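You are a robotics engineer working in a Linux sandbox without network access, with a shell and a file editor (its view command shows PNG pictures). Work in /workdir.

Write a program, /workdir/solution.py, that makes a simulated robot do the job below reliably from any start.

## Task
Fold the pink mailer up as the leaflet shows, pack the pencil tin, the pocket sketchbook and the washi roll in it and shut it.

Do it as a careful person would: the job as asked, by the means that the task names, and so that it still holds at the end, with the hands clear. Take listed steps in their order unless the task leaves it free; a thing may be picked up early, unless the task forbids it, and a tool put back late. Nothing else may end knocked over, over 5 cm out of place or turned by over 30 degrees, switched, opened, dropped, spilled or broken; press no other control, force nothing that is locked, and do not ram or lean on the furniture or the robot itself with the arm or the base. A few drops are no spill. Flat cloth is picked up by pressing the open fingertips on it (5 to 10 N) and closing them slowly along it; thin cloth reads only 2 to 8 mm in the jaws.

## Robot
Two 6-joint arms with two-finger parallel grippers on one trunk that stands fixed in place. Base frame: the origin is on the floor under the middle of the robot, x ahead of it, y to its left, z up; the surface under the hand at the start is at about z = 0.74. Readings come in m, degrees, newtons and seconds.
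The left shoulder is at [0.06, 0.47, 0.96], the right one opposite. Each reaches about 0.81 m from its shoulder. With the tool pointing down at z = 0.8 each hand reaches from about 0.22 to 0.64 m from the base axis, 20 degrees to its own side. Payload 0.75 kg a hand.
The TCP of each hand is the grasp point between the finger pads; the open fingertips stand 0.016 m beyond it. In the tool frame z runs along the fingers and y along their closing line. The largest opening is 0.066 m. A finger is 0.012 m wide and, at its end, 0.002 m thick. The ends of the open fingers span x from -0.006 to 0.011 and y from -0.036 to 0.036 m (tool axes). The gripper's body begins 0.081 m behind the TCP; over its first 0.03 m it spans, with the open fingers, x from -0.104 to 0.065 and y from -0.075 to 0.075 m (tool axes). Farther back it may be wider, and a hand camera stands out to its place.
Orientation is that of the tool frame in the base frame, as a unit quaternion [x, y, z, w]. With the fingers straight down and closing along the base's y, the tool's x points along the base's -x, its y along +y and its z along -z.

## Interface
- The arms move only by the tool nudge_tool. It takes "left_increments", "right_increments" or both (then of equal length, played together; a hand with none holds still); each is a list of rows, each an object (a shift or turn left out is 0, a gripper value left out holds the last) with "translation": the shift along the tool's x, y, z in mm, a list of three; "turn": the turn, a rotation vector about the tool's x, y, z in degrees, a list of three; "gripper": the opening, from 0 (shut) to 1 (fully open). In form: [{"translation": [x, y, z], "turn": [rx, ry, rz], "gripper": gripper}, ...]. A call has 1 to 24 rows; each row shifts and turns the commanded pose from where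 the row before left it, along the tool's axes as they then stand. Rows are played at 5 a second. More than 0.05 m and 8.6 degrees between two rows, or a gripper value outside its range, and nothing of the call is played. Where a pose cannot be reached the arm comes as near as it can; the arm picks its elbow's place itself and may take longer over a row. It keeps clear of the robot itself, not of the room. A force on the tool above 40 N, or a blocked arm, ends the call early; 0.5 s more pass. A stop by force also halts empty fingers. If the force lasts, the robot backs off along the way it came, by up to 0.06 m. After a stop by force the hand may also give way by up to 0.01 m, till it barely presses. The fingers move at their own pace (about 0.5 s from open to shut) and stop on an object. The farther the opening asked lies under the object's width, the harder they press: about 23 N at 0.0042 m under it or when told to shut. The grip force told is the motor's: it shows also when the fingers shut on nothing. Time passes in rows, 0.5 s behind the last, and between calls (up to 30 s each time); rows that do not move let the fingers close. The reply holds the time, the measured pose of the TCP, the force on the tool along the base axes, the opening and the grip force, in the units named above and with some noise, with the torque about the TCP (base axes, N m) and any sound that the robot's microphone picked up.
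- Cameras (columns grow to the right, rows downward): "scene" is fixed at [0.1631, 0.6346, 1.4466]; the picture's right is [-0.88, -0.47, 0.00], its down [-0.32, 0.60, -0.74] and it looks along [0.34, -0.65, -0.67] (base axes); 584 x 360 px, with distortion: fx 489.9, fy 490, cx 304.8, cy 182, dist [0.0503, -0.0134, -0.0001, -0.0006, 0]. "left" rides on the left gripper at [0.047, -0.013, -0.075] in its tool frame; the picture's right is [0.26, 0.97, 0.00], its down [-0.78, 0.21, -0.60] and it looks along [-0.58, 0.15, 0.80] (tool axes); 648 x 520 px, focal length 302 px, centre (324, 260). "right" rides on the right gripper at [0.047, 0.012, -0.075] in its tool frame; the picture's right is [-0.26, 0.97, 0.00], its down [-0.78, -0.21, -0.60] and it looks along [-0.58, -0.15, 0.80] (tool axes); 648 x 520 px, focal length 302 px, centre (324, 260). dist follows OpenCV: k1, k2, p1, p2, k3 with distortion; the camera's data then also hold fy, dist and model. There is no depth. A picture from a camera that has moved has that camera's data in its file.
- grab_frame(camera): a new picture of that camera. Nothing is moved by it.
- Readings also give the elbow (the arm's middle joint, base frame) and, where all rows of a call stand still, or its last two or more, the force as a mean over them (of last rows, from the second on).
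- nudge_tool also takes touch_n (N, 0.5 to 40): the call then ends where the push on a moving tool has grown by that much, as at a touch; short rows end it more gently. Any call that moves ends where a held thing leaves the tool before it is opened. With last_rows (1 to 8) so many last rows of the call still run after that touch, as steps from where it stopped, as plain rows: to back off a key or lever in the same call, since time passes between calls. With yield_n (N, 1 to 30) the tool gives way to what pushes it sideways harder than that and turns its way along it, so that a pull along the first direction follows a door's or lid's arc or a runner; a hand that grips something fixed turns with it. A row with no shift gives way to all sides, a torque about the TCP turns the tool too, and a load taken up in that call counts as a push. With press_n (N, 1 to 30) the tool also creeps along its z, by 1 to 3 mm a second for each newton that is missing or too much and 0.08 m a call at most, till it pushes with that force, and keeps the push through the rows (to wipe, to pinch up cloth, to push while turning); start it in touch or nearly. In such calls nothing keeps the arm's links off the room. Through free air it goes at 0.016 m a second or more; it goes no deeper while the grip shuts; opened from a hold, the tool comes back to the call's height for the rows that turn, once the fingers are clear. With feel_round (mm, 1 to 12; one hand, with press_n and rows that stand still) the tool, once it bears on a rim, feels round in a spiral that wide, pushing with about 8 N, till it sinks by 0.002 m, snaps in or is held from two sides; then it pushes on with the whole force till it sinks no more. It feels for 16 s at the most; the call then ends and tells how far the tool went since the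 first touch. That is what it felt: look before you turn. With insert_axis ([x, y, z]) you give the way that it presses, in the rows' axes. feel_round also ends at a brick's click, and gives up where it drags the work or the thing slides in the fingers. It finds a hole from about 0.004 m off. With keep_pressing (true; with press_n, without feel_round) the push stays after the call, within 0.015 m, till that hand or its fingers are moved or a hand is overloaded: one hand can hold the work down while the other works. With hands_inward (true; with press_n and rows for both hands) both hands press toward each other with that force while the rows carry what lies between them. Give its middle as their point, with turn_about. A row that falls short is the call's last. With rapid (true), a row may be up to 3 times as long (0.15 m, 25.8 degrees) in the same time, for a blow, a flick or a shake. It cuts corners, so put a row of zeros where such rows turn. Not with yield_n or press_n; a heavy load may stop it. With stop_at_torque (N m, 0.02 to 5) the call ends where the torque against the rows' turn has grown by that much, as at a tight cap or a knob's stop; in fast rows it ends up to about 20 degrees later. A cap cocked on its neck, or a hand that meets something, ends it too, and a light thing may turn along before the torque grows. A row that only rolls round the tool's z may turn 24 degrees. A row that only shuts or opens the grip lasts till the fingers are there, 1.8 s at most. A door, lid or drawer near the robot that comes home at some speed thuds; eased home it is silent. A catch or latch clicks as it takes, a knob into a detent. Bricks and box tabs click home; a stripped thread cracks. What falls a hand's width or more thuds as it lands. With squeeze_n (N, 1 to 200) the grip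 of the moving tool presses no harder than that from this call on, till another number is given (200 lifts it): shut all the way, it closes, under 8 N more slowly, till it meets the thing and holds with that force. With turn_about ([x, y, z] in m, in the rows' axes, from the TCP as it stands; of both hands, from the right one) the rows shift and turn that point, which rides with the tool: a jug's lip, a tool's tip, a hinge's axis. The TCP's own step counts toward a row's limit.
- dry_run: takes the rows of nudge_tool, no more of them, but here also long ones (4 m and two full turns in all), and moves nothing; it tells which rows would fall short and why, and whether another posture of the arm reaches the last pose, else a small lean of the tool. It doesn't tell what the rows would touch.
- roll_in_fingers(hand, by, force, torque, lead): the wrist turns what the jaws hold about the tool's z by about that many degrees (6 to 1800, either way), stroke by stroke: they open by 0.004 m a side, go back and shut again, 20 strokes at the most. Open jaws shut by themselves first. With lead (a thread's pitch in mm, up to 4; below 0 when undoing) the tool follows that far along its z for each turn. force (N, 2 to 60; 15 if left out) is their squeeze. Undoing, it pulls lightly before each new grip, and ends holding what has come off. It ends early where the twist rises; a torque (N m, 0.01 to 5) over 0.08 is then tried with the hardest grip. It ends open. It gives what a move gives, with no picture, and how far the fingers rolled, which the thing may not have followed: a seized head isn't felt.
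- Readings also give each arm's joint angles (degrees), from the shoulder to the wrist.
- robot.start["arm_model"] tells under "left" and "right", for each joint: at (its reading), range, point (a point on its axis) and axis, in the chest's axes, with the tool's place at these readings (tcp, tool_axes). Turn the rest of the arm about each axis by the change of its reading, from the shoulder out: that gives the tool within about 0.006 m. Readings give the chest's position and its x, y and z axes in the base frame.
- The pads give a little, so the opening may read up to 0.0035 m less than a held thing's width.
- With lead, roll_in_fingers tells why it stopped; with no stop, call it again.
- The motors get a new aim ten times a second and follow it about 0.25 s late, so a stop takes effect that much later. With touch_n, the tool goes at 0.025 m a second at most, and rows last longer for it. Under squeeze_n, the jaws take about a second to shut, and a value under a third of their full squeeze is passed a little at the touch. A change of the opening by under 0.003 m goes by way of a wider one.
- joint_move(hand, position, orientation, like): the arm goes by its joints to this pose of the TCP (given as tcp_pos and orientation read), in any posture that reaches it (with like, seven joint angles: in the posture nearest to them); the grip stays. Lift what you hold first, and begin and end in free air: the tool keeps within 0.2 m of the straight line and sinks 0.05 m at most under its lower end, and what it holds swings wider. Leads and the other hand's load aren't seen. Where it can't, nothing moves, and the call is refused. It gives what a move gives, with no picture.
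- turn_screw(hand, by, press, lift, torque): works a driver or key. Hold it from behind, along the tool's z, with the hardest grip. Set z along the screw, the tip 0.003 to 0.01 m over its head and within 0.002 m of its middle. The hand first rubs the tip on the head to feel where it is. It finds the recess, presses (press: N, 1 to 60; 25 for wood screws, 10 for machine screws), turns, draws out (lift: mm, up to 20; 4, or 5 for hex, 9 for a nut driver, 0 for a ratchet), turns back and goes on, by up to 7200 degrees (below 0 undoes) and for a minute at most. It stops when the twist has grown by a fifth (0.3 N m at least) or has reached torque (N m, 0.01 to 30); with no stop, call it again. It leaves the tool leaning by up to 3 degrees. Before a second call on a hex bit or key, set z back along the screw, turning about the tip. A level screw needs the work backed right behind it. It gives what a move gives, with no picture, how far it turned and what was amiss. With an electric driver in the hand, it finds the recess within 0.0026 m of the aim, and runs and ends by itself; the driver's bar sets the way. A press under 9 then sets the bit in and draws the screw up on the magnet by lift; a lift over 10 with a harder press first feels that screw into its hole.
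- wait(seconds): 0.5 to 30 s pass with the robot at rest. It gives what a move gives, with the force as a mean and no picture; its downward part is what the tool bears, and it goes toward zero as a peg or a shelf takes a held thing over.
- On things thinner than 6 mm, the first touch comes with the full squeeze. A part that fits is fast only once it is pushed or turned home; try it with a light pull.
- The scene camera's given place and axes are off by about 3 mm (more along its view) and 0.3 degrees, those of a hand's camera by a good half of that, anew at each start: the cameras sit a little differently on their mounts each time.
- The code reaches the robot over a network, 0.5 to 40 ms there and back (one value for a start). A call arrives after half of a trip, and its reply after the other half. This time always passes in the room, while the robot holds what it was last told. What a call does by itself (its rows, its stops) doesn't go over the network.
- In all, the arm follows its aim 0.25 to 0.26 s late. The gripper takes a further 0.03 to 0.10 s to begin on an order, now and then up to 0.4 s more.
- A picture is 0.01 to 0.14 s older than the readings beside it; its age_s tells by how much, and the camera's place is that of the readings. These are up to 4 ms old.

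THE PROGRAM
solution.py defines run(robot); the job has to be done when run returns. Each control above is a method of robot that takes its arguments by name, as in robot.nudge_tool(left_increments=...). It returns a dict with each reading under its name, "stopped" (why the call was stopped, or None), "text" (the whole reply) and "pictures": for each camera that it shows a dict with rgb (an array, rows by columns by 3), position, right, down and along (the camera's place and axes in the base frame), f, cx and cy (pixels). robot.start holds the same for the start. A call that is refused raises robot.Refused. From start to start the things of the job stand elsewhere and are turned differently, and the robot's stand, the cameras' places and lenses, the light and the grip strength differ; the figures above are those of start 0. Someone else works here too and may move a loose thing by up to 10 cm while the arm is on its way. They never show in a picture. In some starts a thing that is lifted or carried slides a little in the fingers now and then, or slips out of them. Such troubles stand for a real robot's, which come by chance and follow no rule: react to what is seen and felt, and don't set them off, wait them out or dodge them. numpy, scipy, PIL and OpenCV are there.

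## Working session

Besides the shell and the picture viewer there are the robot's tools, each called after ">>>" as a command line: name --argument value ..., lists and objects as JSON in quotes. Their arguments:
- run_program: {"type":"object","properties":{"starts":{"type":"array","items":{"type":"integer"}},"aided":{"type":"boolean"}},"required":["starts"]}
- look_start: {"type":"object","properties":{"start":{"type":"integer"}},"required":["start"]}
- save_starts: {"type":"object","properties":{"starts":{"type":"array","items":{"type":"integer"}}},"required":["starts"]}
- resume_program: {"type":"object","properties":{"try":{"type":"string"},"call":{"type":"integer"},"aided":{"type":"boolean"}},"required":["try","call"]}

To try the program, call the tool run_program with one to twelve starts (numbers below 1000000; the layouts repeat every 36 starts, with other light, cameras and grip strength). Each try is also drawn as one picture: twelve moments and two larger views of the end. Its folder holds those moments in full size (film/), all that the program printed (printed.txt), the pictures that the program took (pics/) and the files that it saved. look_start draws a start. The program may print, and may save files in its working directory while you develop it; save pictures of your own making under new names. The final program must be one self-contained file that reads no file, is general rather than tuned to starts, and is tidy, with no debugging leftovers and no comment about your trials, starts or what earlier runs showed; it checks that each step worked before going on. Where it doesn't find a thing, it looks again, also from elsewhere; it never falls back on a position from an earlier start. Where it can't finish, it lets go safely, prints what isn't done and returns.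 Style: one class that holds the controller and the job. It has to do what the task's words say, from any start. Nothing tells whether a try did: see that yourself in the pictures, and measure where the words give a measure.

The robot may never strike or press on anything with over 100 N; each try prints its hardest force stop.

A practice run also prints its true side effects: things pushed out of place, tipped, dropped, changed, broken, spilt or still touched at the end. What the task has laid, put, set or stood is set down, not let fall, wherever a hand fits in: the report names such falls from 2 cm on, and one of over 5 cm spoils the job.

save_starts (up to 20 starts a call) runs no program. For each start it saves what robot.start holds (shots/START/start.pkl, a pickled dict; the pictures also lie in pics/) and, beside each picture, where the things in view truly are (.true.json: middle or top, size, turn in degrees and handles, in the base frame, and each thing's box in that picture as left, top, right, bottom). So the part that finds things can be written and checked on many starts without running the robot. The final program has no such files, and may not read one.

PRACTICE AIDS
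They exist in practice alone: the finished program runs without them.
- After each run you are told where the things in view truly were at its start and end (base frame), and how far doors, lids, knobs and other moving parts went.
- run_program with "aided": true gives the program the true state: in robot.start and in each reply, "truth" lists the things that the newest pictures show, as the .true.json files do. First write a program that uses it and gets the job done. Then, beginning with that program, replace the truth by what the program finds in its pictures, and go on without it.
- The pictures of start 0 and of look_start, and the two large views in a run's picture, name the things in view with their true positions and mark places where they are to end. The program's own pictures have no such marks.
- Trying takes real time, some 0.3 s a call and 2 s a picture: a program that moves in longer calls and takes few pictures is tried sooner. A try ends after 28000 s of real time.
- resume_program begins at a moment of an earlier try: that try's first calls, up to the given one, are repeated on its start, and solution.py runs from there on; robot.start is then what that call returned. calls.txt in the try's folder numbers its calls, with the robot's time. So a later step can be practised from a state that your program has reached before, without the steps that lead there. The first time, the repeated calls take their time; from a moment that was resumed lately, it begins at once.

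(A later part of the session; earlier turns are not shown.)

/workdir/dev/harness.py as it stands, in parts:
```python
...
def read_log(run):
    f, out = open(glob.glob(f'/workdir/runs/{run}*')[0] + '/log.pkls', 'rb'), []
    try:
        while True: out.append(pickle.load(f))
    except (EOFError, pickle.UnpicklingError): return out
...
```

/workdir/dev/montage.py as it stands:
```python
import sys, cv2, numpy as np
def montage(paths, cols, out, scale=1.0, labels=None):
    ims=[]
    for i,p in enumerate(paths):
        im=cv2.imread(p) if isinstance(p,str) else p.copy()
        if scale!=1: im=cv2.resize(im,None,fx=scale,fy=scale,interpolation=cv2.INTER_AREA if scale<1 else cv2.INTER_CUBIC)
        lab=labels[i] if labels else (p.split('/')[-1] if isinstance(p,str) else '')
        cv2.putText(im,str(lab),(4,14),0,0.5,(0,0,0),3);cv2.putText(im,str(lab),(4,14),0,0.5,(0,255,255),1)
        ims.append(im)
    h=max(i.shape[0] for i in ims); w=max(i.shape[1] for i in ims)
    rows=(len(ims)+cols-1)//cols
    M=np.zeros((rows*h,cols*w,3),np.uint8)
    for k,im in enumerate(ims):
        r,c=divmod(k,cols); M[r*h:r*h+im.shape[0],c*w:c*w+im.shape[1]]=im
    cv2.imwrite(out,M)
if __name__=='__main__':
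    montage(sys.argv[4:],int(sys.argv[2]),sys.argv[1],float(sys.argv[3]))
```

```bash
cd /workdir; cat src/b_sight.py src/d_steps.py
```

```text
    # ------------------------------------------------------------ seeing

    def raw_shot(self, camera, picture=None):
        picture = picture or self.robot.grab_frame(camera=camera)['pictures'][camera]
        return develop(camera, picture, self.joints(camera) if camera in HANDS else None, self.table_colour[camera])

    def calibrated(self, shot):
        arm = self.correction(shot.camera, shot.joints, self.offsets[shot.camera]) if shot.camera in HANDS else np.eye(4)
        return shot._replace(pose=arm @ shot.pose @ self.mount[shot.camera])

    def shot(self, camera):
        return self.calibrated(self.raw_shot(camera))

    def viewpoints(self, hand, targets, azimuths, tilts, distances):
        """Free poses, in the order given, in which the hand's camera sees a target beyond the fingers, and their joint angles."""
        eye = self.eye[hand]
        ray = aim(eye[:3, :3] @ [0, -.42, 1], Y)
        poses = []
        for target, tilt, distance, azimuth, roll in itertools.product(targets, tilts, distances, azimuths, range(0, 360, 45)):
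            R = aim(pointing(azimuth, tilt), spin(Z, roll) @ Y) @ ray.T
            poses.append(frame(R, target - pointing(azimuth, tilt) * distance - R @ eye[:3, 3]))
        poses = np.array(poses)
        poses = poses[self.reach(hand, poses, OPEN) > 7]
        return poses, inverse(hand, self.box @ poses)

    def view(self, hand, target, azimuths, tilts, distances):
        """Takes the hand's camera to where it sees a point of the box frame."""
        poses, q = self.viewpoints(hand, [target], azimuths, tilts, distances)
        cloud = thinned(self.obstacles(), 14)
        if self.holding:
            cloud = np.r_[cloud, self.arm_points(self.holding, self.here(self.holding))]
        effort = np.abs(q - self.joints(hand)).max(1) + np.abs(q[:, 5]) / 3 + np.arange(len(q))
        for pose in poses[effort.argsort()]:
            if hand_distance(pose, OPEN, cloud) > 22:
                w = Way(pose, OPEN, np.zeros(3), {})
                self.make_way(hand, [w])
                return self.travel(hand, w)
        self.travel(hand, self.parked(hand))

    def find_mailer(self):
        shots = [self.raw_shot(camera, self.now['pictures'][camera]) for camera in CAMERAS]
        self.eye = {shot.camera: inv(self.reading(shot.camera)) @ shot.pose for shot in shots[1:]}
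        for aside in None, 0, -120:
            if aside is not None:
                for hand in HANDS:
                    self.travel(hand, shifted(self.parked(hand), Y * aside * -SIDE[hand]))
                shots = list(map(self.raw_shot, CAMERAS))
            share, box = find_blank(shots)
            if share > .7:
                self.box = box
                self.rear = apply(box, EDGE_POINT)[:, 0].max()
                return
        raise Halt('the flat mailer was not found')

    def measure(self, camera):
        """A picture of the flat blank, and the camera's true pose from it if the blank's edges fit."""
        shot, still = self.raw_shot(camera), np.full(len(CREASES), 1e-3)
        seen, _ = fit_outline([shot], self.box, self.fold, np.r_[5, 25, 25, still * 0])
        fit = fit_edges([shot._replace(pose=self.box @ inv(seen) @ shot.pose)], self.box, self.fold,
                        np.r_[still[:3], still, [4] * 3, [25] * 3], (24, 16, 10, 6, 4, 3, 3)[3 * (camera == 'scene'):])
        agree, in_view = sum(fit.found.values())
        self.say('measure', camera, agree, in_view)
        if agree < max(70, .7 * in_view):
            return []
        around = sample(shot.colour, project(fit.shots[0], apply(self.box, EDGE_POINT + EDGE_OUT * 18))[None])[0]
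        table = np.median(around[around @ PINK < np.nanpercentile(around @ PINK, 40)], 0)
        self.table_colour[camera] += table
        spread = inv(fit.information[-6:, -6:]) + np.diag([.03] * 3 + [.2] * 3) ** 2
        return [(shot._replace(colour=shot.colour - table), fit.shots[0].pose, np.linalg.cholesky(inv(spread)).T)]

    def calibrate(self):
        """Looks at the flat blank from several postures and finds the errors of the joints' readings and of the cameras' places."""
        views = []
        for hand in HANDS:
            self.travel(OTHER[hand], self.parked(OTHER[hand]))
            targets = [np.array([x, y, 0]) for x, y in ((0, 40), (-70, 0), (70, 0), (0, 130))]
            poses, q = self.viewpoints(hand, targets, range(0, 360, 40), (15, 32), (250, 300))
            scaled, good = q / [25, 25, 30, 50, 25, 120], 0
            novelty = 2 - norm(scaled - np.median(scaled, 0), axis=1)
            for number in range(8):
                best = novelty.argmax()
                novelty = np.minimum(novelty if number else np.inf, norm(scaled - scaled[best], axis=1))
                self.travel(hand, Way(poses[best], OPEN, np.zeros(3), {}))
                views += self.measure(hand)
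                if sum(shot.camera == hand for shot, *_ in views) == 4:
                    break
            else:
                raise Halt(f'the {hand} camera does not see the mailer')
            self.travel(hand, self.parked(hand))
        views += self.measure('scene')
        start = self.box
        spreads = np.r_[[1.2, .3, .3, 2, 2, 2] * 2, .3, .3, .3, 3, 3, 5, [.17, .17, .17, 1.5, 1.5, 2] * 2, 5, 30, 30]

        def misfit(x):
            values = x * spreads
            self.offsets = dict(zip(HANDS, values[:12].reshape(2, 6)))
            self.mount = {camera: nudged(np.eye(4), step) for camera, step in zip(CAMERAS, values[12:30].reshape(3, 6))}
            self.box = nudged(start, np.r_[0, 0, values[30:], 0])
            poses = [start @ inv(self.box) @ self.calibrated(shot).pose for shot, *_ in views]
            return np.concatenate([x] + [weight @ np.r_[rotvec(seen[:3, :3] @ T[:3, :3].T), seen[:3, 3] - T[:3, 3]]
                                         for T, (_, seen, weight) in zip(poses, views)])

        before = dict(self.offsets)
        chi = misfit(least_squares(misfit, np.zeros(len(spreads)), loss='soft_l1', f_scale=3, ftol=1e-4).x)
        self.say('calibrated', (chi ** 2).sum(), len(chi), *self.offsets.values())
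        for hand in HANDS:
            self.goal[hand] = forward(hand, inverse(hand, self.goal[hand]) + self.offsets[hand] - before[hand])
        return [self.calibrated(shot) for shot, *_ in views]

    def survey(self, shots):
        """Finds the table's edge, the things and their tray; the leaflet stands somewhere behind the blank."""
        self.ahead, self.front = find_table_edge(shots, self.box[:3, 3])
        self.rear = (apply(self.box, EDGE_POINT) @ self.ahead).max() + 10
        for name in THINGS:
            shots.append(self.find(name, shots))
        middle = np.mean([place.pose[:3, 3] for place in self.places.values()], 0)
        self.tray = find_tray(shots[-4:], middle)

    def floor(self, point):
        """The height of what a thing at this point lies on."""
        if beyond(Place(self.box, (150, 100)), point) < 0:
            return TABLE + CARD
        return TABLE + TRAY_FLOOR * (not self.tray or beyond(self.tray, point) < 8)

    def find(self, name, shots=(), hand='left'):
        """Finds a thing from straight above; it is sought where other pictures show its colour, then all over the table."""
        hints = sorted((find_thing(shot, name, self.floor) for shot in [*shots, self.shot('scene')]), key=lambda pair: pair[0])
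        points = [place.pose[:3, 3] for misfit, place in hints[:1] if misfit < 25]
        points += [place.pose[:3, 3] for place in (self.places.get(name), self.tray) if place]
        points += [self.box[:3, 3]] + [np.array([x, y, TABLE]) for y in (300, 100, -100) for x in (330, 500)]
        for number in range(12):
            if not points:
                break
            point = points.pop(0)
            self.view(hand, apply(inv(self.box), point), (0, 90, 180, 270) if number % 2 else (45, 135, 225, 315), (6, 18, 30), (230, 280, 190))
            shot = self.shot(hand)
            misfit, place = find_thing(shot, name, self.floor)
            self.say('find', name, misfit, place and place.pose[:3, 3], place and place.size)
            if misfit < 40 and norm(place.pose[:2, 3] - point[:2]) > 45:
                points.insert(0, place.pose[:3, 3])
            elif misfit < 12:
                self.places[name] = place
                return shot
        raise Halt(f'the {name} was not found')

    def look(self, *moved):
        """Measures where the mailer is and how far its creases are folded; the moved ones may be far off."""
        fixed = [f'{side} {part}' for side in self.latched for part in SIDE_WALL]
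        creases = np.array([.3 if name in fixed else 16 if name in moved else 1.5 if abs(self.fold[name]) < 3 else 4 for name in CREASES])
        for azimuths in (25, 0, 50), (-20, 60, -45):
            for hand in HANDS:
                if hand != self.holding:
                    self.view(hand, np.array([0, 25, 40]), [90 + SIDE[hand] * (90 - a) for a in azimuths], (35, 44, 53, 25), (310, 360, 420))
            shots = list(map(self.shot, CAMERAS))
            box, fold = fit_outline(shots, self.box, self.fold, np.r_[4, 10, 10, creases * (creases > 3)])
            play = [[.05] * 3 + [.3] * 3 if camera == 'scene' else [.4] * 3 + [2] * 3 if camera == self.holding else [.15] * 3 + [.7] * 3
                    for camera in CAMERAS]
            fit = fit_edges(shots, box, fold, np.r_[3, 8, 8, creases, np.ravel(play)], (8, 6, 4, 3, 3))
            agree, in_view = sum(fit.found.values())
            self.checked(fit, moved)
            self.box, self.fold = fit.box, fit.fold
            if agree > max(100, .5 * in_view):
                return
            creases = creases * 2
        raise Halt('the mailer is not seen as it should be')

    # ------------------------------------------------------------ the job

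    def attempt(self, what, done, action, *moved, tries=3):
        """Acts, looks and acts again till a step is done; without what, the job goes on even if it is not."""
        trouble = 'it did not hold'
        for _ in range(tries):
            if done():
                return
            self.mark(what)
            try:
                action()
                self.let_go()
            except Halt as halt:
                trouble = halt
                self.say('TROUBLE', halt)
                self.back_off()
            self.look(*moved)
        if what and not done():
            raise Halt(f'{what}: {trouble}')

    def spot(self, wanted, fold):
        """The nearest pose, turned alike, at which the card lies on the table and keeps clear of the tray and the leaflet."""
        poses, shifts = panel_poses(fold), corners(np.arange(-150, 101, 5), np.arange(-150, 151, 5), [0])
        card = apply(wanted, thinned(np.concatenate([apply(poses[name], panel_points(name)) for name in PANELS]), 12))
        base = apply(wanted, panel_points('base'))
        shifts = shifts[(shifts @ self.ahead < self.from_leaflet(card).min() - 12) & (shifts @ self.ahead > self.front + 5 - (base @ self.ahead).min())]
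        for shift in shifts[norm(shifts, axis=1).argsort()]:
            if beyond(self.tray, card[card[:, 2] < TABLE + 35] + shift).min() > 14:
                return frame(p=shift) @ wanted
        return wanted

    def place(self, x, y, yaw=-90, fold=None):
        """Slides the mailer to where both arms can work on it, with room for the creases to go as far as fold."""
        to = self.spot(planar(x, y, yaw), {**self.fold, **(fold or {})})

        def slide():
            path = [self.spot(between(self.box, to, t), self.fold) for t in np.linspace(0, 1, 7)[1:-1]] + [to]
            for count in 6, 4, 2:
                try:
                    return (self.turn if self.fold['front wall'] < 40 else self.drag)(path[:count])
                except Halt as halt:
                    if 'reach' not in str(halt) or count == 2:
                        raise

        self.say('place', to[:2, 3])
        self.attempt(None, lambda: np.less(apart(self.box, to), (9, 3.5)).all(), slide, tries=5)

    def fold_to(self, name, least, action, *moved):
        self.attempt(f'folding the {name}', lambda: self.fold[name] > least, action, name, *moved)

    def raise_walls(self):
        self.place(370, -110)
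        for name, edges in (('left inner wall', [(-214, 20), (-214, -20)]), ('right inner wall', [(214, 20), (214, -20)]),
                            ('right lid wing', [(125.8, 174)])):
            self.fold_to(name, 11, lambda: self.start(name, edges, 40))
        self.fold_to('back wall', 40, lambda: self.lift(
            'right', 'back wall', 'right lid wing', [(103, 196.5)], 108, [(-20, 0), (-40, 0), (-60, 0), (-60, -25)], 1.5), 'lid')
        self.place(378, -110)
        self.fold_to('front wall', 11, lambda: self.start('front wall', [(40, -114.3), (-40, -114.3)], 40))
        self.fold_to('front wall', 65, lambda: self.lift(
            'right', 'front wall', 'front wall', [(24, -114.3), (44, -114.3), (62, -114.3)], 144, [(-25, 30), (-45, 30), (-60, 25)], 3, 22))
        self.fold_to('back wall', 66, lambda: self.lift(
            'right', 'back wall', 'right lid wing', [(86, 202.7)], 150, [(-138, -10), (-138, 5)], 1., 20), 'lid')

    def fold_ears(self):
        for end, hand in itertools.product(('front', 'back'), HANDS):
            self.fold_to(f'{hand} {end} ear', 72, lambda: self.swing(hand, end, 165), f'{end} wall')

    def roll_wall(self, hand):
        s, first, (outer, top, inner, *ears) = SIDE[hand], not self.latched, [f'{hand} {part}' for part in SIDE_WALL]
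        spots = [(-20 * s, 0), (-40 * s, 0), (0, 0)] if first else [(-81 * s, 0, 66)]

        def roll():
            if first:
                self.brace(OTHER[hand])
                if self.fold['lid'] > -30:
                    self.open_lid(hand, -100)
                self.look('lid', 'front wall', 'back wall')
            self.roll_over(hand)
            self.seat(hand, first)

        self.fold_to(outer, 35, lambda: self.lift(hand, outer, inner, [(214 * s, -20)], 100, spots, 1.5, 16), top, inner)
        if first:
            self.place(345, -50, fold={'back wall': 85, 'lid': -90})
        self.attempt(f'locking the {hand} wall', lambda: self.fold[outer] > 82 and self.fold[top] + self.fold[inner] > 160, roll, outer, top, inner)
        self.fold.update(zip((outer, top, inner, *ears), (90, 82, 98, 90, 90)))
        self.latched.append(hand)
        self.place(340, 0)

    def is_packed(self, name):
        pose, size = self.places[name]
        return beyond(Place(self.box @ frame(p=3 * Y), (132, 94)), outline_points(self.places[name])).max() < 0

    def pack_things(self):
        for name in THINGS:
            self.mark(name)
            for _ in range(7):
                self.find(name)
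                if self.is_packed(name):
                    break
                try:
                    self.pack(name)
                except Halt as halt:
                    self.say('TROUBLE', halt)
                    self.back_off()
            else:
                raise Halt(f'packing the {name}')
            self.packed.append(name)
        self.look()

    def fold_lid_flaps(self):
        def fold():
            self.hold_lid('left')
            if self.fold['tuck flap'] < 50:
                self.bend_flap('right')
            self.fold_wing('right')
            self.fold_wing('left')

        self.attempt('folding the lid\'s flaps', lambda: self.fold['tuck flap'] > 50 and min(self.fold[name] for name in LID[2:]) > 78, fold, *LID)

    def shut(self):
        def close():
            self.lower_lid('right')
            self.look('lid')
            self.tuck('right')

        self.place(350, 0, -94)
        self.attempt('shutting the lid', lambda: self.fold['back wall'] + self.fold['lid'] > 175, close, 'lid', 'tuck flap', tries=1)

    def steps(self):
        return [('find the mailer and the things', self.prepare), ('raise the front and back walls', self.raise_walls),
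                ('fold the ears in', self.fold_ears), ('roll the left wall over', lambda: self.roll_wall('left')),
                ('roll the right wall over', lambda: self.roll_wall('right')), ('pack the things', self.pack_things),
                ('fold the lid\'s wings and flap', self.fold_lid_flaps), ('shut the lid', self.shut)]

    def prepare(self):
        self.find_mailer()
        self.survey(self.calibrate())
```

```bash
cd /workdir; cat src/c_job.py
```

```text
    # ------------------------------------------------------------ folding

    def placed(self, name, point, fold):
        """A point of a panel's outer face, and the pose of that panel."""
        T = panel_poses({**self.fold, **fold})[name]
        return apply(T, [*point, 0]), T

    def work(self, hand, stroke, hold=None, force=0.):
        """Holds the card down with the other hand and goes to the start of a stroke."""
        if hold:
            self.let_go()
            self.make_way(OTHER[hand], [hold, drawn_back(hold, 75)])
            self.hold(OTHER[hand], hold, force)
        self.make_way(hand, stroke)
        self.travel(hand, stroke[0])
        self.move({hand: stroke[1:2]})
        self.settle(hand, 2, 2)

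    def nip(self, grips, path, force):
        """Presses one fingertip on a flat panel and squeezes its edge with the other, then carries that grip along a path."""
        self.let_go()

        def stroke(lean, grip, finger):
            name, edge = grip
            out = PANELS[name].out
            R = spin(out, lean) @ aim(pointing(heading(-out), 2.2), out * finger)
            foot = np.array([*edge, CARD + sole(R, OPEN)]) - out * (OPEN - 4)
            down, shut = way(foot, R, OPEN, -finger, -20 * Z), way(foot, R, OPEN - 4, -finger, -20 * Z)
            eased = way(foot, spin(np.cross(out, Z), .8) @ R, OPEN - 4, -finger, -20 * Z)
            carried = [eased._replace(pose=T @ eased.pose, fold={name: a}) for T, a in path(foot, np.cross(out, Z))]
            return [shifted(down, Z * 45), shifted(down, Z * 6), shifted(down, 0), down, shut, eased, *carried, shifted(carried[-1], Z * 60)]

        strokes = list(itertools.starmap(stroke, itertools.product((0, 10, -10, 20, -20, 30, -30, 40, -40), grips, (1, -1))))
        options = [(*rated, hand) for hand in HANDS for rated in self.ranked(hand, strokes, [n for n, _ in grips])[:1]]
        if not options:
            raise Halt(f'the {grips[0][0]} is out of reach')
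        room, ways, hand = max(options, key=lambda option: option[0] - np.degrees(np.arccos(-option[1][0].pose[2, 2])) / 8)
        self.say('nip', hand, room, ways[0].pose[:3, 2] * 100)
        self.make_way(hand, ways)
        self.travel(hand, ways[0])
        self.move({hand: ways[1:2]})
        self.settle(hand, 1.2, 3, (1, 1, 0))
        self.move({hand: ways[2:4]}, 30, rest=1)
        self.move({hand: [ways[4]._replace(gap=40)]}, rest=5, squeeze_n=force)
        self.move({hand: [ways[5]._replace(gap=40)]})
        self.say('closed', self.opening(hand), self.miss(hand))
        self.move({hand: [w._replace(gap=40) for w in ways[6:-1]]}, 50)
        self.say('carried', self.opening(hand), self.miss(hand))
        held = self.opening(hand) > 50
        self.move({hand: [ways[-2]._replace(gap=OPEN), shifted(ways[-2], 0)._replace(gap=OPEN)]}, rest=2, squeeze_n=200)
        self.move({hand: [ways[-1]._replace(gap=OPEN)]})
        return held

    def start(self, name, edges, top):
        """Turns a flat panel up till it keeps a little of the fold."""
        def path(foot, axis):
            return [(frame(spin(axis, a), foot - spin(axis, a) @ foot), a) for a in [1.5, 3, *top * np.array([.25, .5, .75, 1, .8, .55])]]

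        self.nip([(name, edge) for edge in edges], path, 12)
        self.fold[name] = top * KEEPS - 4

    def turn(self, path):
        """Slides the blank by a flat ear through these poses."""
        grips = [(f'{side} {end} ear', (127.1 * s, y)) for side, s in SIDE.items() for end, y in (('back', 77), ('front', -77))
                 if self.fold[f'{end} wall'] < 8]
        if self.nip(grips, lambda foot, axis: [(inv(self.box) @ T, 0) for T in path], 16):
            self.box = path[-1]

    def drag(self, path):
        """Slides the box by its raised front wall through these poses."""
        T = panel_poses(self.fold)['front wall']

        def stroke(x, lean, finger):
            R = T[:3, :3] @ aim(spin(Z, lean) @ Y, Z * finger)
            grip = way(apply(T, [x, -92, CARD / 2]), R, 30)
            ways = [shifted(grip, -far * R[:, 2]) for far in (80, 36, 0)]
            carried = [grip._replace(pose=inv(self.box) @ pose @ grip.pose) for pose in path]
            return ways + carried + [shifted(carried[-1], -80 * carried[-1].pose[:3, 2])]

        strokes = list(itertools.starmap(stroke, itertools.product((28, -28), (0, 18, -18, 32, -32), (1, -1))))
        options = [(min(self.clearance(hand, ways[:3], ['front wall']), self.reach(hand, np.array([w.pose for w in ways]), 30).min(), 10), hand, ways)
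                   for ways in strokes for hand in HANDS[::-1]]
        room, hand, ways = max(options, key=lambda option: option[0])
        if room < -4:
            raise Halt('the front wall is out of reach')
        self.work(hand, ways)
        self.move({hand: ways[2:3]}, 70)
        self.move({hand: [ways[2]._replace(gap=0)]}, rest=4)
        self.say('drag', hand, room, self.opening(hand), self.miss(hand))
        self.move({hand: [w._replace(gap=0) for w in ways[3:-1]]}, 70, rest=1)
        self.move({hand: ways[-2:-1]}, rest=2)
        self.move({hand: ways[-1:]})
        self.box = path[-1]

    def lift(self, hand, crease, name, edges, top, spots, push, force=14.):
        """Gets a finger under the raised edge of a panel, folds the crease to the angle top and lets it set."""
        out = PANELS[crease].out
        axis, start = np.cross(out, Z), self.fold[crease]
        leans = np.array((0, 12, 24, 34)) * -SIDE[hand] * -out[1] if out[1] else (0, 12, -12, 24, -24)

        def stroke(first, last, edge, lean, finger):
            def under(a, load=1):
                point, T = self.placed(name, edge, {crease: a})
                slant, gap = np.interp(a, (25, 110), (first, last)), np.interp(a, (55, 95), (OPEN, 30))
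                R = spin(out, lean) @ aim(pointing(heading(-out), slant), out * finger)
                steep = spin(axis, max(a, 85 - slant))
                depth = min(11 + sole(R, OPEN), point[2] - 2.5 - sole(R, OPEN)) if a < 77 else 11 + sole(R, OPEN)
                inward = -out * np.interp(a, (20, 60), (push, 0))
                w = way(point - steep @ out * depth, R, gap, finger, (T[:3, 2] * push + inward) * load, {crease: a})
                return touching(w, apply(T, patch(name, *edge)), -steep[:, 2], finger)

            ways = [shifted(under(start), out * 8 + Z * 45), shifted(under(start), out * 8)]
            ways += [under(a) for a in np.linspace(start, top, int((top - start) / 12) + 2)]
            ways += [under(a, 0) for a in np.linspace(top, max(start, top * KEEPS - 10), 5)[1:]]
            return ways + [shifted(ways[-1], out * 8 + Z * 45)]

        strokes = itertools.starmap(stroke, itertools.product((22, 8), (8, 20, 32), edges, leans, (1, -1)))
        self.press_through(hand, *self.plan(hand, strokes, spots, [name]), force, 5)

    def press_through(self, hand, ways, hold, force, back):
        self.say('tool', ways[0].pose[:3, 2] * 100)
        self.work(hand, ways, hold, force)
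        self.move({hand: ways[2:-back]}, 70, rest=3)
        self.say('pressed', self.miss(hand), self.miss(self.holding))
        self.move({hand: ways[-back:]}, 80)
        self.fold.update({name: max(self.fold[name], a * KEEPS - 7) for name, a in ways[-back - 1].fold.items()})

    def push(self, hand, crease, name, contact, top, spots, load, force=20.):
        """Folds a crease that is already raised to the angle top, with shut fingertips on the outer face of a panel."""
        start = self.fold[crease]
        angles = np.linspace(start, top, int((top - start) / 18) + 2)
        contacts = [contact(a) for a in angles]
        places = [self.placed(name, point, fold) for point, _, fold in contacts]
        arm = np.concatenate([where - np.outer(np.arange(90, 220, 20), pointing(90 + 90 * SIDE[hand], 35)) for where, _ in places])
        cloud = np.concatenate([widened(arm, 70), self.obstacles()] + [card_points({**self.fold, **fold}) for *_, fold in contacts])
        room, hold = self.best_hold(*self.holds(OTHER[hand], spots), cloud, 6)
        if hold is None:
            raise Halt('no room to hold the mailer')
        self.say('hold', round(room), apply(hold.pose, TIP), hold.pose[:3, 2] * 100)
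        others = np.r_[thinned(widened(self.arm_points(OTHER[hand], hold), 8), 12), apply(inv(self.box), self.things)]
        ways = [Way(pose, 0., T[:3, 2] * load, fold)
                for pose, (_, T), (*_, fold) in zip(self.route(hand, name, contacts, others), places, contacts)]
        near = shifted(ways[0], -unit(ways[0].force) * 8)
        back = [shifted(w, 0) for w in ways[max(0, np.searchsorted(angles, top * KEEPS - 4) - 1):-1][::-1]]
        stroke = [shifted(near, -near.pose[:3, 2] * 35), near, *ways, *back, shifted(back[-1], -back[-1].pose[:3, 2] * 35)]
        self.press_through(hand, stroke, hold, force, len(back) + 1)

    def swing(self, hand, end, top):
        """Pushes an ear round its upright crease, low down so that its wall does not give way."""
        name, s = f'{hand} {end} ear', SIDE[hand]
        y = np.sign(PANELS[name].outline[0, 1])

        def contact(a):
            late = np.interp(a, (45, 85), (0, 1))
            return (s * (115 - 5 * late), y * (63 + 13 * late)), 16 + 12 * late, {name: a}

        self.push(hand, name, name, contact, top, [(-10 * s, 0), (-25 * s, 0), (-45 * s, 0)], 2.3, 22)

    def brace(self, hand):
        """Presses on the two ears of one side and draws them together: that stands both walls upright and holds the box."""
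        s, ears = SIDE[hand], [f'{hand} {end} ear' for end in ('front', 'back')]
        self.let_go()

        def stroke(tilt, finger):
            def at(t, force):
                fold = {name: self.fold[name] + (91 - self.fold[name]) * t for name in ('front wall', 'back wall', *ears)}
                front, back = [self.placed(ear, (116 * s, y), fold)[0] for ear, y in zip(ears, (-102.8, 102.8))]
                R = aim(pointing(heading(back - front) + 90 * s, tilt), (back - front) * finger)
                lower = unit(R[:, 2] * 61 + R[:, 0] * 22 * np.sign(R[2, 0]))
                tip = (front + back) / 2 + lower * 14 + R[:, 0] * 5.5 * np.sign(R[2, 0])
                return way(tip, R, min(OPEN, norm((back - front)[:2]) - 5), 0, -Z * force, fold)

            return [shifted(at(0, 0), Z * 50 + s * 15 * X), shifted(at(0, 0), Z * 10), at(0, 9), at(.5, 9), at(1, 9), at(1, 18)]

        ways = self.roomiest(hand, itertools.starmap(stroke, itertools.product((56, 50, 62), (1, -1))), ears)
        self.work(hand, ways)
        self.move({hand: ways[2:]}, 15, rest=1)
        self.say('braced', self.opening(hand), self.miss(hand))
        self.fold.update(ways[-1].fold)
        self.holding = hand

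    def rock(self):
        """Shifts the bracing hand's load from one ear to the other."""
        w = self.here(self.holding)
        self.move({self.holding: [w._replace(pose=w.pose @ frame(p=TIP) @ frame(spin(Z, a)) @ frame(p=-TIP), gap=w.gap - 4)
                                  for a in (4, 8, 8, 0, -8, -8, 0)]})

    def open_lid(self, hand, to):
        """Bends the lid back, out of the hands' way."""
        def stroke(x, azimuth, tilt, roll):
            def at(a):
                point, T = self.placed('lid', (x * SIDE[hand], 195), {'lid': a})
                R = aim(pointing(90 + azimuth * SIDE[hand], tilt + (a - to) / 4), spin(Z, roll) @ X)
                return way(point + T[:3, 2] * 6, R, fold={'lid': a})

            ways = list(map(at, np.linspace(self.fold['lid'], to, 7)))
            return [shifted(ways[0], 15 * Z - 25 * Y), *ways, *ways[-2:2:-1], shifted(ways[3], 30 * Z - 15 * Y)]

        strokes = itertools.starmap(stroke, itertools.product((50,), (30, 15, 50), (30, 38, 22), range(0, 360, 45)))
        ways = self.roomiest(hand, strokes, ['lid', 'tuck flap'])
        self.travel(hand, ways[0])
        self.move({hand: ways[1:8]}, 90, rest=2)
        self.say('lid', self.miss(hand))
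        self.move({hand: ways[8:]})
        self.fold['lid'] = to * KEEPS

    def roll_over(self, hand):
        """Rolls a raised side wall over its ears: one finger takes the inner wall round, the other backs the outer wall."""
        s, names = SIDE[hand], [f'{hand} {part}' for part in SIDE_WALL]
        first = np.array([self.fold[name] for name in names[:3]])
        stages = [*np.linspace(first, np.maximum(first, (90, 35, 38)), 5), (90, 46, 50), (90, 57, 63), (90, 66, 76), (90, 70, 88), (90, 68, 100), (90, 68, 108)]

        def stroke(early, tilt, y, finger):
            def at(outer, top, inner):
                fold = dict(zip(names, (outer, top, inner, 90, 90) if outer > 80 else (outer, top, inner)))
                lean = np.interp(outer + top + inner, (60, 100, 180, 240, 266), (46, 36, 20, 8, 0))
                R = spin(X, np.interp(lean, (20, 36), (tilt, early))) @ aim(pointing(90 + 90 * s, lean), -s * finger * X)
                point, T = self.placed(names[2], (192 * s, y), fold)
                gap = np.clip((86 - s * point[0]) / np.cos(np.radians(lean)), 13, OPEN)
                w = way(point, R, gap, finger, T[:3, 2] * 2, fold)
                return touching(w, apply(T, patch(names[2], 192 * s, y)), -T[:3, 2], finger)

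            ways = list(itertools.starmap(at, stages))
            near = shifted(ways[0], s * 10 * X)
            return [shifted(near, s * 30 * X + 20 * Z), near, *ways]

        ways = self.roomiest(hand, itertools.starmap(stroke, itertools.product((8, 0), (16, 8), (0, -8, 8), (s, -s))), names)
        self.work(hand, ways)
        self.move({hand: ways[2:]}, 55, rest=1)
        self.fold.update(ways[-1].fold)
        self.say('rolled', self.opening(hand), self.miss(hand))

    def seat(self, hand, braced):
        """Pinches the rolled wall, leaning out of the way of the other hand, which presses its ridge till the tab clicks."""
        s, far, names = SIDE[hand], OTHER[hand], tuple(f'{hand} {part}' for part in SIDE_WALL)
        upright = aim(-Z, X * np.sign(self.here(hand).pose[0, 1]))
        alongs = [pointing(90 - s * (90 - azimuth), tilt) for tilt in (24, 32, 16, 40) for azimuth in (-15, -30, 0, -45)]
        turns = [aim(along, np.cross(along, spin(Z, yaw) @ X)) for along in alongs for yaw in (0, 180, 25, -25, 155, 205)]
        presses = np.array([way(np.array([76 * s, y, 68.5]), R).pose for R in turns for y in (24, 36, 12)])
        room = np.min([self.reach(far, presses, 0), self.reach(far, presses @ frame(p=-45 * Z), 0),
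                       hand_distance(presses, 0, card_points(self.fold), BODY) - 5,
                       hand_distance(presses, 0, card_points(self.fold, names), FINGERS) + 2], 0)
        options = []
        for tilt, y in itertools.product((32, 24, 40, 46), (0, -8, 8, 16)):
            pinch = way(np.array([80 * s, y, 35]), spin(X, tilt) @ upright, 20)
            free = np.minimum(room, min(8, self.clearance(hand, [pinch], names) + 4))
            for sunk, allowed in (0, 0), (45, 6):
                apart_by = hand_distance(frame(p=-sunk * Z) @ presses[free > -6], 0, self.arm_points(hand, pinch))
                free[free > -6] = np.minimum(free[free > -6], apart_by + allowed)
            options.append((free.max(), pinch, Way(presses[free.argmax()], 0., np.zeros(3), {})))
        free, pinch, press = max(options, key=lambda option: option[0])
        if free <= -6:
            raise Halt(f'no room to press the {names[1]}')
        self.say('seat', free, apply(pinch.pose, TIP), pinch.pose[:3, 2] * 100, apply(press.pose, TIP), press.pose[:3, 2] * 100, press.pose[:3, 0] * 100)
        clicks = self.clicks
        self.move({hand: [pinch]}, 40)
        self.settle(hand, 2, 2)
        self.move({hand: [pinch._replace(gap=0)]}, rest=6, squeeze_n=6)
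        self.say('pinched', self.opening(hand), self.miss(hand))
        if braced:
            self.rock()
        self.move({hand: [pinch._replace(gap=0)]}, rest=4, squeeze_n=22)
        self.say('pinched', self.opening(hand), self.miss(hand))
        self.let_go()
        self.move({hand: [pinch._replace(gap=0)]}, rest=2, squeeze_n=3)
        self.say('released', self.opening(hand), self.miss(hand))
        press = shifted(press, X * self.miss(hand)[0])
        self.travel(far, shifted(press, 12 * Z - 60 * press.pose[:3, 2]))
        for off in 0, -3, 3:
            if self.clicks > clicks:
                break
            over = shifted(press, Z * 9 + X * s * off)
            self.move({far: [over]}, 50)
            self.settle(far, 1.2, 3, (1, .3, 0))
            for force in 6, 11, 16, 21, 26:
                self.move({far: [shifted(over, -10 * Z)._replace(force=force * (s * .2 * X - Z))]}, 25, rest=1)
                self.say('press', off, force, self.miss(far))
                if self.clicks > clicks and force > 15 or self.miss(far)[2] < -7:
                    break
            self.move({far: [over]}, 40)
        self.move({far: [shifted(press, 12 * Z - 60 * press.pose[:3, 2])]})
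        self.move({hand: [pinch._replace(gap=26)]}, rest=2, squeeze_n=200)
        self.move({hand: [shifted(pinch, -60 * pinch.pose[:3, 2])._replace(gap=26)]})
        self.fold.update(zip(names, (90, 82, 98, 90, 90) if self.clicks > clicks else (55, 45, 58)))

    def from_side(self, hand, T, slant, finger):
        """The tool's axes for fingers that come from the side and close across a panel that lies at T."""
        return T[:3, :3] @ aim(spin(Z, slant * SIDE[hand]) @ X * -SIDE[hand], Z * finger)

    def hold_lid(self, hand):
        """Pinches the lid from the side, across its flat wing."""
        s, name, T = SIDE[hand], f'{hand} lid wing', panel_poses(self.fold)['lid']
        self.let_go()

        def stroke(slant, finger):
            R = self.from_side(hand, T, slant, finger)
            grip = way(apply(T, [52 * s, 160, CARD / 2]), R, 56)
            return [shifted(grip, -far * R[:, 2]) for far in (125, 90, 45, 0)]

        ways = self.roomiest(hand, itertools.starmap(stroke, itertools.product((12, 0, 24), (1, -1))), [name, 'lid'])
        self.work(hand, ways)
        self.move({hand: ways[2:]}, 80)
        self.move({hand: [ways[-1]._replace(gap=0)]}, rest=4)
        self.say('lid held', self.opening(hand), self.miss(hand))
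        self.holding, self.way_out, self.fold[name] = hand, ways[::-1], 0.

    def bend_flap(self, hand, top=140):
        """Pinches the tuck flap from the side and turns it round its crease."""
        s = SIDE[hand]

        def stroke(slant, finger):
            def at(a, gap=0, out=0):
                T = panel_poses({**self.fold, 'tuck flap': a})['tuck flap']
                R = spin(X, a) @ self.from_side(hand, panel_poses(self.fold)['lid'], slant, finger)
                return way(apply(T, [s * (50 + out), 243, CARD / 2]), R, gap, fold={'tuck flap': a})

            start, rest = self.fold['tuck flap'], top * KEEPS - 8
            return [at(start, 44, 70), at(start, 44, 28), at(start, 44), *map(at, np.linspace(start, top, 10)),
                    *map(at, np.linspace(top, rest, 5)), at(rest, 24), at(rest, 24, 70)]

        strokes = itertools.starmap(stroke, itertools.product((0, 12, -12), (1, -1)))
        ways = self.roomiest(hand, strokes, ['tuck flap', 'lid', f'{hand} lid wing'])
        self.work(hand, ways)
        self.move({hand: ways[2:3]}, 60)
        self.move({hand: ways[3:4]}, rest=5, squeeze_n=14)
        self.say('flap pinched', self.opening(hand), self.miss(hand))
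        self.move({hand: ways[4:13]}, 60, rest=2)
        self.say('flap bent', self.opening(hand), self.miss(hand))
        self.move({hand: ways[13:-2]}, 60)
        self.move({hand: ways[-2:-1]}, rest=2, squeeze_n=200)
        self.move({hand: ways[-1:]})
        self.fold.update(ways[-1].fold)

    def fold_wing(self, hand):
        """One finger takes the wing round while the other goes behind the lid; then the two press it flat and hold the lid."""
        s, name, T = SIDE[hand], f'{hand} lid wing', panel_poses(self.fold)['lid']

        def stroke(slant, finger):
            R = self.from_side(hand, T, slant, finger)

            def at(x, z, a, gap=46, load=0):
                force = T[:3, :3] @ spin(Y, -s * a) @ Z * load
                return way(apply(T, [s * (72 + x), 168 + max(0, x - 10) * np.tan(np.radians(slant)), z]), R, gap, finger, force, {name: a})

            arc = [at(38 * np.cos(np.radians(a)), 38 * np.sin(np.radians(a)), a, load=1.3 * (a > 0)) for a in np.linspace(-25, 90, 7)]
            return [at(105, -18, 0), at(66, -18, 0), *arc, at(-26, 36, 126, load=1.7), at(-44, 34, 142, 42, 1.5),
                    at(-54, 21, 157, 25), at(-59, 10, 170, 0),
                    at(-54, 21, 157, 25), at(-44, 34, 142, 42), at(-24, 36, 122), at(10, 36, 92), at(70, 36, 92)]

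        strokes = itertools.starmap(stroke, itertools.product((12, 0, 24), (1, -1)))
        ways = self.roomiest(hand, strokes, [name, 'lid'])
        self.work(hand, ways)
        self.move({hand: ways[2:-7]}, 70)
        self.move({hand: ways[-7:-5]}, 30, rest=3)
        self.say('wing pressed', self.opening(hand), self.miss(hand))
        self.let_go()
        self.fold.update(ways[-1].fold)
        self.holding, self.way_out = hand, ways[-5:]

    def lower_lid(self, hand, to=68):
        """Draws the lid forward from behind with shut fingers, so that its wings enter the box."""
        s, start = SIDE[hand], self.fold['lid']

        def stroke(x, lean, roll):
            def at(a):
                fold = {'lid': a, 'back wall': np.interp(a, (-30, 20), (self.fold['back wall'], 90))}
                corner, T = self.placed('lid', (x * s, 214.4), fold)
                R = aim(spin(Y, lean * s) @ -Z, spin(Z, roll) @ X)
                down = unit(R[:, 2] * np.interp(a, (0, 20), (1, 0)) - T[:3, 1] * np.interp(a, (0, 20), (0, 1)))
                return touching(way(corner + down * 30, R, force=T[:3, 2], fold=fold), apply(T, patch('lid', x * s, 198)),
                                unit(Y * np.interp(a, (0, 20), (1, 0)) - T[:3, 2] * np.interp(a, (0, 20), (0, 1))))

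            ways = list(map(at, np.linspace(start, to, int((to - start) / 12) + 2)))
            near, back = shifted(ways[0], 10 * Y), [shifted(at(a), 0) for a in np.linspace(to, to - 40, 4)[1:]]
            return [shifted(near, -125 * near.pose[:3, 2]), shifted(near, -45 * near.pose[:3, 2]), near, *ways, *back, shifted(back[-1], 70 * Z)]

        strokes = itertools.starmap(stroke, itertools.product((25, 40), (16, 24, 32, 8), (90, 270, 0, 180)))
        ways, hold = self.plan(hand, strokes, [(-82 * s, y, 66) for y in (0, -20)], LID)
        self.work(hand, ways, hold, 18)
        self.move({hand: ways[2:-4]}, 60, rest=1)
        self.say('lowered', self.miss(hand))
        self.move({hand: ways[-4:]}, 50)
        self.fold.update({'lid': 21., 'back wall': 90.})

    def tuck(self, hand):
        """Two fingers straddle the lid's front edge, bend the flap in behind the front wall and bring the lid down."""
        s, lid, flap = SIDE[hand], self.fold['lid'], self.fold['tuck flap']
        stages = [*np.linspace((lid, flap), (52, 126), 6), (60, 126), (69, 122)]

        def stroke(x, lean, finger):
            def at(lid, flap, tilt=None):
                fold = {'lid': lid, 'tuck flap': flap, 'back wall': 90}
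                rear, front = self.placed('lid', (x * s, 177), fold)[0], self.placed('tuck flap', (x * s, 247), fold)[0]
                across = unit(rear - front) if tilt is None else spin(X, tilt) @ Y
                R = aim(spin(across, lean * s) @ np.cross(across, X), across * finger)
                return way(rear + R[:, 2] * -5.5 * np.sin(np.radians(lean)), R, norm(rear - front) if tilt is None else OPEN, finger, fold=fold)

            ways = list(itertools.starmap(at, stages)) + [at(71, 108, 24), at(80, 98, 16), at(91, 90, 16)]
            return [drawn_back(ways[0], 65), shifted(ways[0], -14 * ways[0].pose[:3, 2]), *ways]

        ways = self.roomiest(hand, itertools.starmap(stroke, itertools.product((20, 35), (8, 16, 24, 0), (1, -1))), LID)
        self.work(hand, ways)
        self.move({hand: ways[2:]}, 40)
        self.press_shut(hand, ways[-1])

    def press_shut(self, hand, w):
        """With one fingertip on the lid and the other before the front wall, draws the walls upright so that the flap wedges."""
        closed = shifted(w, 9.5 * Y + 3 * Z)._replace(gap=40, force=-12 * Z)
        self.move({hand: [w._replace(force=-10 * Z)]}, 30, rest=1)
        self.say('on lid', self.miss(hand))
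        self.move({hand: [closed]}, 8, rest=4, squeeze_n=8)
        self.say('shut', self.opening(hand), self.miss(hand))
        self.move({hand: [shifted(closed, 2 * Z)._replace(gap=56), shifted(closed, 14 * Z)._replace(gap=56)]}, 15, squeeze_n=200)
        self.move({hand: [drawn_back(closed, 70)._replace(gap=56)]})
        self.fold.update({'front wall': 90., 'back wall': 90., 'lid': 91., 'tuck flap': 88.})

    # ------------------------------------------------------------ packing

    def pack(self, name):
        """Takes a thing from where it was seen and sets it down at its spot in the box."""
        hand, (pose, size) = 'left', self.places[name]
        here, there, gap = inv(self.box) @ pose, frame(p=[*THINGS[name].spot, CARD]), size[0] + 7
        turns = range(0, 360, 30 if size[0] == size[1] else 180)
        self.carrying = name

        def stroke(T, R, heights, gap):
            low = way(apply(T, Z * (3.5 + sole(R, OPEN))), T[:3, :3] @ R, gap)
            return [shifted(low, -far * low.pose[:3, 2]) for far in heights]

        options = []
        for tilt in 0, 10, -10, 20, -20, 30, -30:
            R = aim(pointing(90, tilt), X)
            picks = [stroke(here @ frame(spin(Z, turn)), R, (90, 28, 0), min(OPEN, gap + 15)) for turn in turns]
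            puts = [stroke(there @ frame(spin(Z, turn)), R, (115, 28, 0), gap) for turn in (0, 180)]
            picks, puts = [self.ranked(hand, strokes, enough=6.)[:1] for strokes in (picks, puts)]
            options += [(min(pick[0], put[0]), pick[1], put[1]) for pick in picks for put in puts]
        self.carrying = None
        if not options:
            raise Halt(f'the {name} is out of reach')
        room, pick, put = max(options, key=lambda option: option[0])
        self.say('pack', name, room, pick[0].pose[:3, 2] * 100, put[0].pose[:3, 2] * 100)
        self.make_way(hand, pick + put)
        self.travel(hand, pick[0])
        misfit, place = find_thing(self.shot(hand), name, self.floor)
        self.say('again', misfit, place and place.pose[:3, 3] - pose[:3, 3])
        if misfit > 30 or norm(place.pose[:3, 3] - pose[:3, 3]) > 8:
            raise Halt(f'the {name} has moved')
        self.move({hand: pick[1:2]})
        self.settle(hand, 1.5, 2)
        self.move({hand: pick[2:]}, 40)
        self.settle(hand, 1.5, 1, (0, 0, 1))
        self.move({hand: [pick[2]._replace(gap=0)]}, rest=5, squeeze_n=18)
        self.say('gripped', self.opening(hand), self.miss(hand))
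        if abs(self.opening(hand) + 1.5 - size[0]) > 4:
            raise Halt(f'the {name} is not in the fingers')
        self.carrying, off = name, (self.miss(hand)[2] + .5) * Z
        self.move({hand: [shifted(pick[2], 30 * Z)._replace(gap=0), pick[0]._replace(gap=0)]}, 80)
        self.travel(hand, put[0]._replace(gap=0))
        self.move({hand: [put[1]._replace(gap=0)]}, 80)
        self.settle(hand, 1.2, 3)
        self.move({hand: [shifted(put[2], off)._replace(gap=0, force=-2 * Z)]}, 30, rest=1)
        self.say('put', self.opening(hand), self.miss(hand))
        self.carrying, self.places[name] = None, Place(self.box @ there, size)
        self.move({hand: [shifted(put[2], off)]}, rest=3, squeeze_n=200)
        self.move({hand: put[1::-1]}, 60)
```

```bash
cd /workdir; ls runs | tail -5; cat runs/082_start25/out.txt | head -60; cat dev/show.py dev/vis.py; cat o; cd dev; python -c "
from harness import *
L=read_log('082_start25')
for e in L: print(e['n'], e['cam'], {k:(v*100).round() for k,v in e['state']['table_colour'].items()})
"
```

```text
079_start29
080_start29
081_start29
082_start20
082_start25
0 MARK STAGE find the mailer and the things 0s cpu1
0 travel right 24 14 9
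1 travel left 34 14 9
3 measure left 187.0 191.0
3 travel left 27 14 28
6 measure left 217.0 241.0
6 travel left 24 14 20
10 measure left 161.0 174.0
10 travel left 18 14 22
14 measure left 134.0 155.0
14 travel left 24 14 22
16 travel left 33 14 1
17 travel right 35 14 8
19 measure right 146.0 167.0
19 travel right 19 14 28
22 measure right 1.0 109.0
22 travel right 20 14 23
26 measure right 7.0 117.0
26 travel right 20 14 12
28 measure right 3.0 158.0
28 travel right 20 14 33
32 measure right 10.0 315.0
32 travel right 26 14 10
34 measure right 8.0 146.0
34 travel right 21 14 12
36 measure right 23.0 314.0
36 travel right 23 14 16
38 measure right 1.0 109.0
38 HALT the right camera does not see the mailer
38 MARK end 68s cpu4
from vis import *
# show.py RUN cols scale n,n,n [o] : o = overlay the state that followed
log=read_log(sys.argv[1])
ns=[int(x) for x in sys.argv[4].split(',')] if sys.argv[4]!='all' else [r['n'] for r in log]
rs=[r for r in log if r['n'] in ns]
ims=[np.ascontiguousarray(picture(r)['rgb'][:,:,::-1]) for r in rs]
montage(ims,int(sys.argv[2]),'/workdir/view/a.png',float(sys.argv[3]),[f"{r['n']} {r['cam']}" for r in rs])
if len(sys.argv)>5: print(' '.join(f"{r['n']}{r['cam'][0]}" for r in log))
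import sys; sys.path.insert(0,'/workdir/dev')
from harness import *
from montage import montage
def overlay(rgb,shot,box,fold,scale=1.5):
    im=cv2.resize(np.ascontiguousarray(rgb[:,:,::-1]),None,fx=scale,fy=scale)
    hid=cv2.resize(np.isnan(shot.colour[...,0]).astype(np.uint8),None,fx=scale,fy=scale)>0
    im[hid]=im[hid]//2+np.uint8([70,30,0])
    poses=box@np.array(list(panel_poses(fold).values()))
    P,out,al,pn=seen_edges(shot.pose[:3,3],poses,np.array([fold[k] for k in CREASES]))
    m,s,_=edge_misses(shot,P,out,al,3)
    for u,a,b in zip(project(shot,P),m,s):
        if np.isfinite(b): cv2.circle(im,tuple(((u+.5)*scale).astype(int)),1,(0,255,0) if b>.3 and abs(a)<1.5 else (255,0,0) if b<=.3 else (0,255,255),-1)
    return im
#!/bin/bash
# o [run] : log without routine lines
d=$(ls -d /workdir/runs/${1}* | tail -1)
grep -v -E '^[0-9]+ (travel|tool|room|measure|nip|closed|plan|hold) ' $d/out.txt | sed 's/array//g; s/np.float64//g; s/  */ /g; s/\[ /[/g'
3 left {'scene': array([520.,   0.,  -9.]), 'left': array([520.,   0.,  -9.]), 'right': array([520.,   0.,  -9.])}
6 left {'scene': array([520.,   0.,  -9.]), 'left': array([510.,   4., -16.]), 'right': array([520.,   0.,  -9.])}
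10 left {'scene': array([520.,   0.,  -9.]), 'left': array([508.,  18., -16.]), 'right': array([520.,   0.,  -9.])}
14 left {'scene': array([520.,   0.,  -9.]), 'left': array([507.,  23., -16.]), 'right': array([520.,   0.,  -9.])}
19 right {'scene': array([520.,   0.,  -9.]), 'left': array([512.,  20., -16.]), 'right': array([520.,   0.,  -9.])}
22 right {'scene': array([520.,   0.,  -9.]), 'left': array([512.,  20., -16.]), 'right': array([505.,  33.,  -5.])}
26 right {'scene': array([520.,   0.,  -9.]), 'left': array([512.,  20., -16.]), 'right': array([505.,  33.,  -5.])}
28 right {'scene': array([520.,   0.,  -9.]), 'left': array([512.,  20., -16.]), 'right': array([505.,  33.,  -5.])}
32 right {'scene': array([520.,   0.,  -9.]), 'left': array([512.,  20., -16.]), 'right': array([505.,  33.,  -5.])}
34 right {'scene': array([520.,   0.,  -9.]), 'left': array([512.,  20., -16.]), 'right': array([505.,  33.,  -5.])}
36 right {'scene': array([520.,   0.,  -9.]), 'left': array([512.,  20., -16.]), 'right': array([505.,  33.,  -5.])}
38 right {'scene': array([520.,   0.,  -9.]), 'left': array([512.,  20., -16.]), 'right': array([505.,  33.,  -5.])}
```

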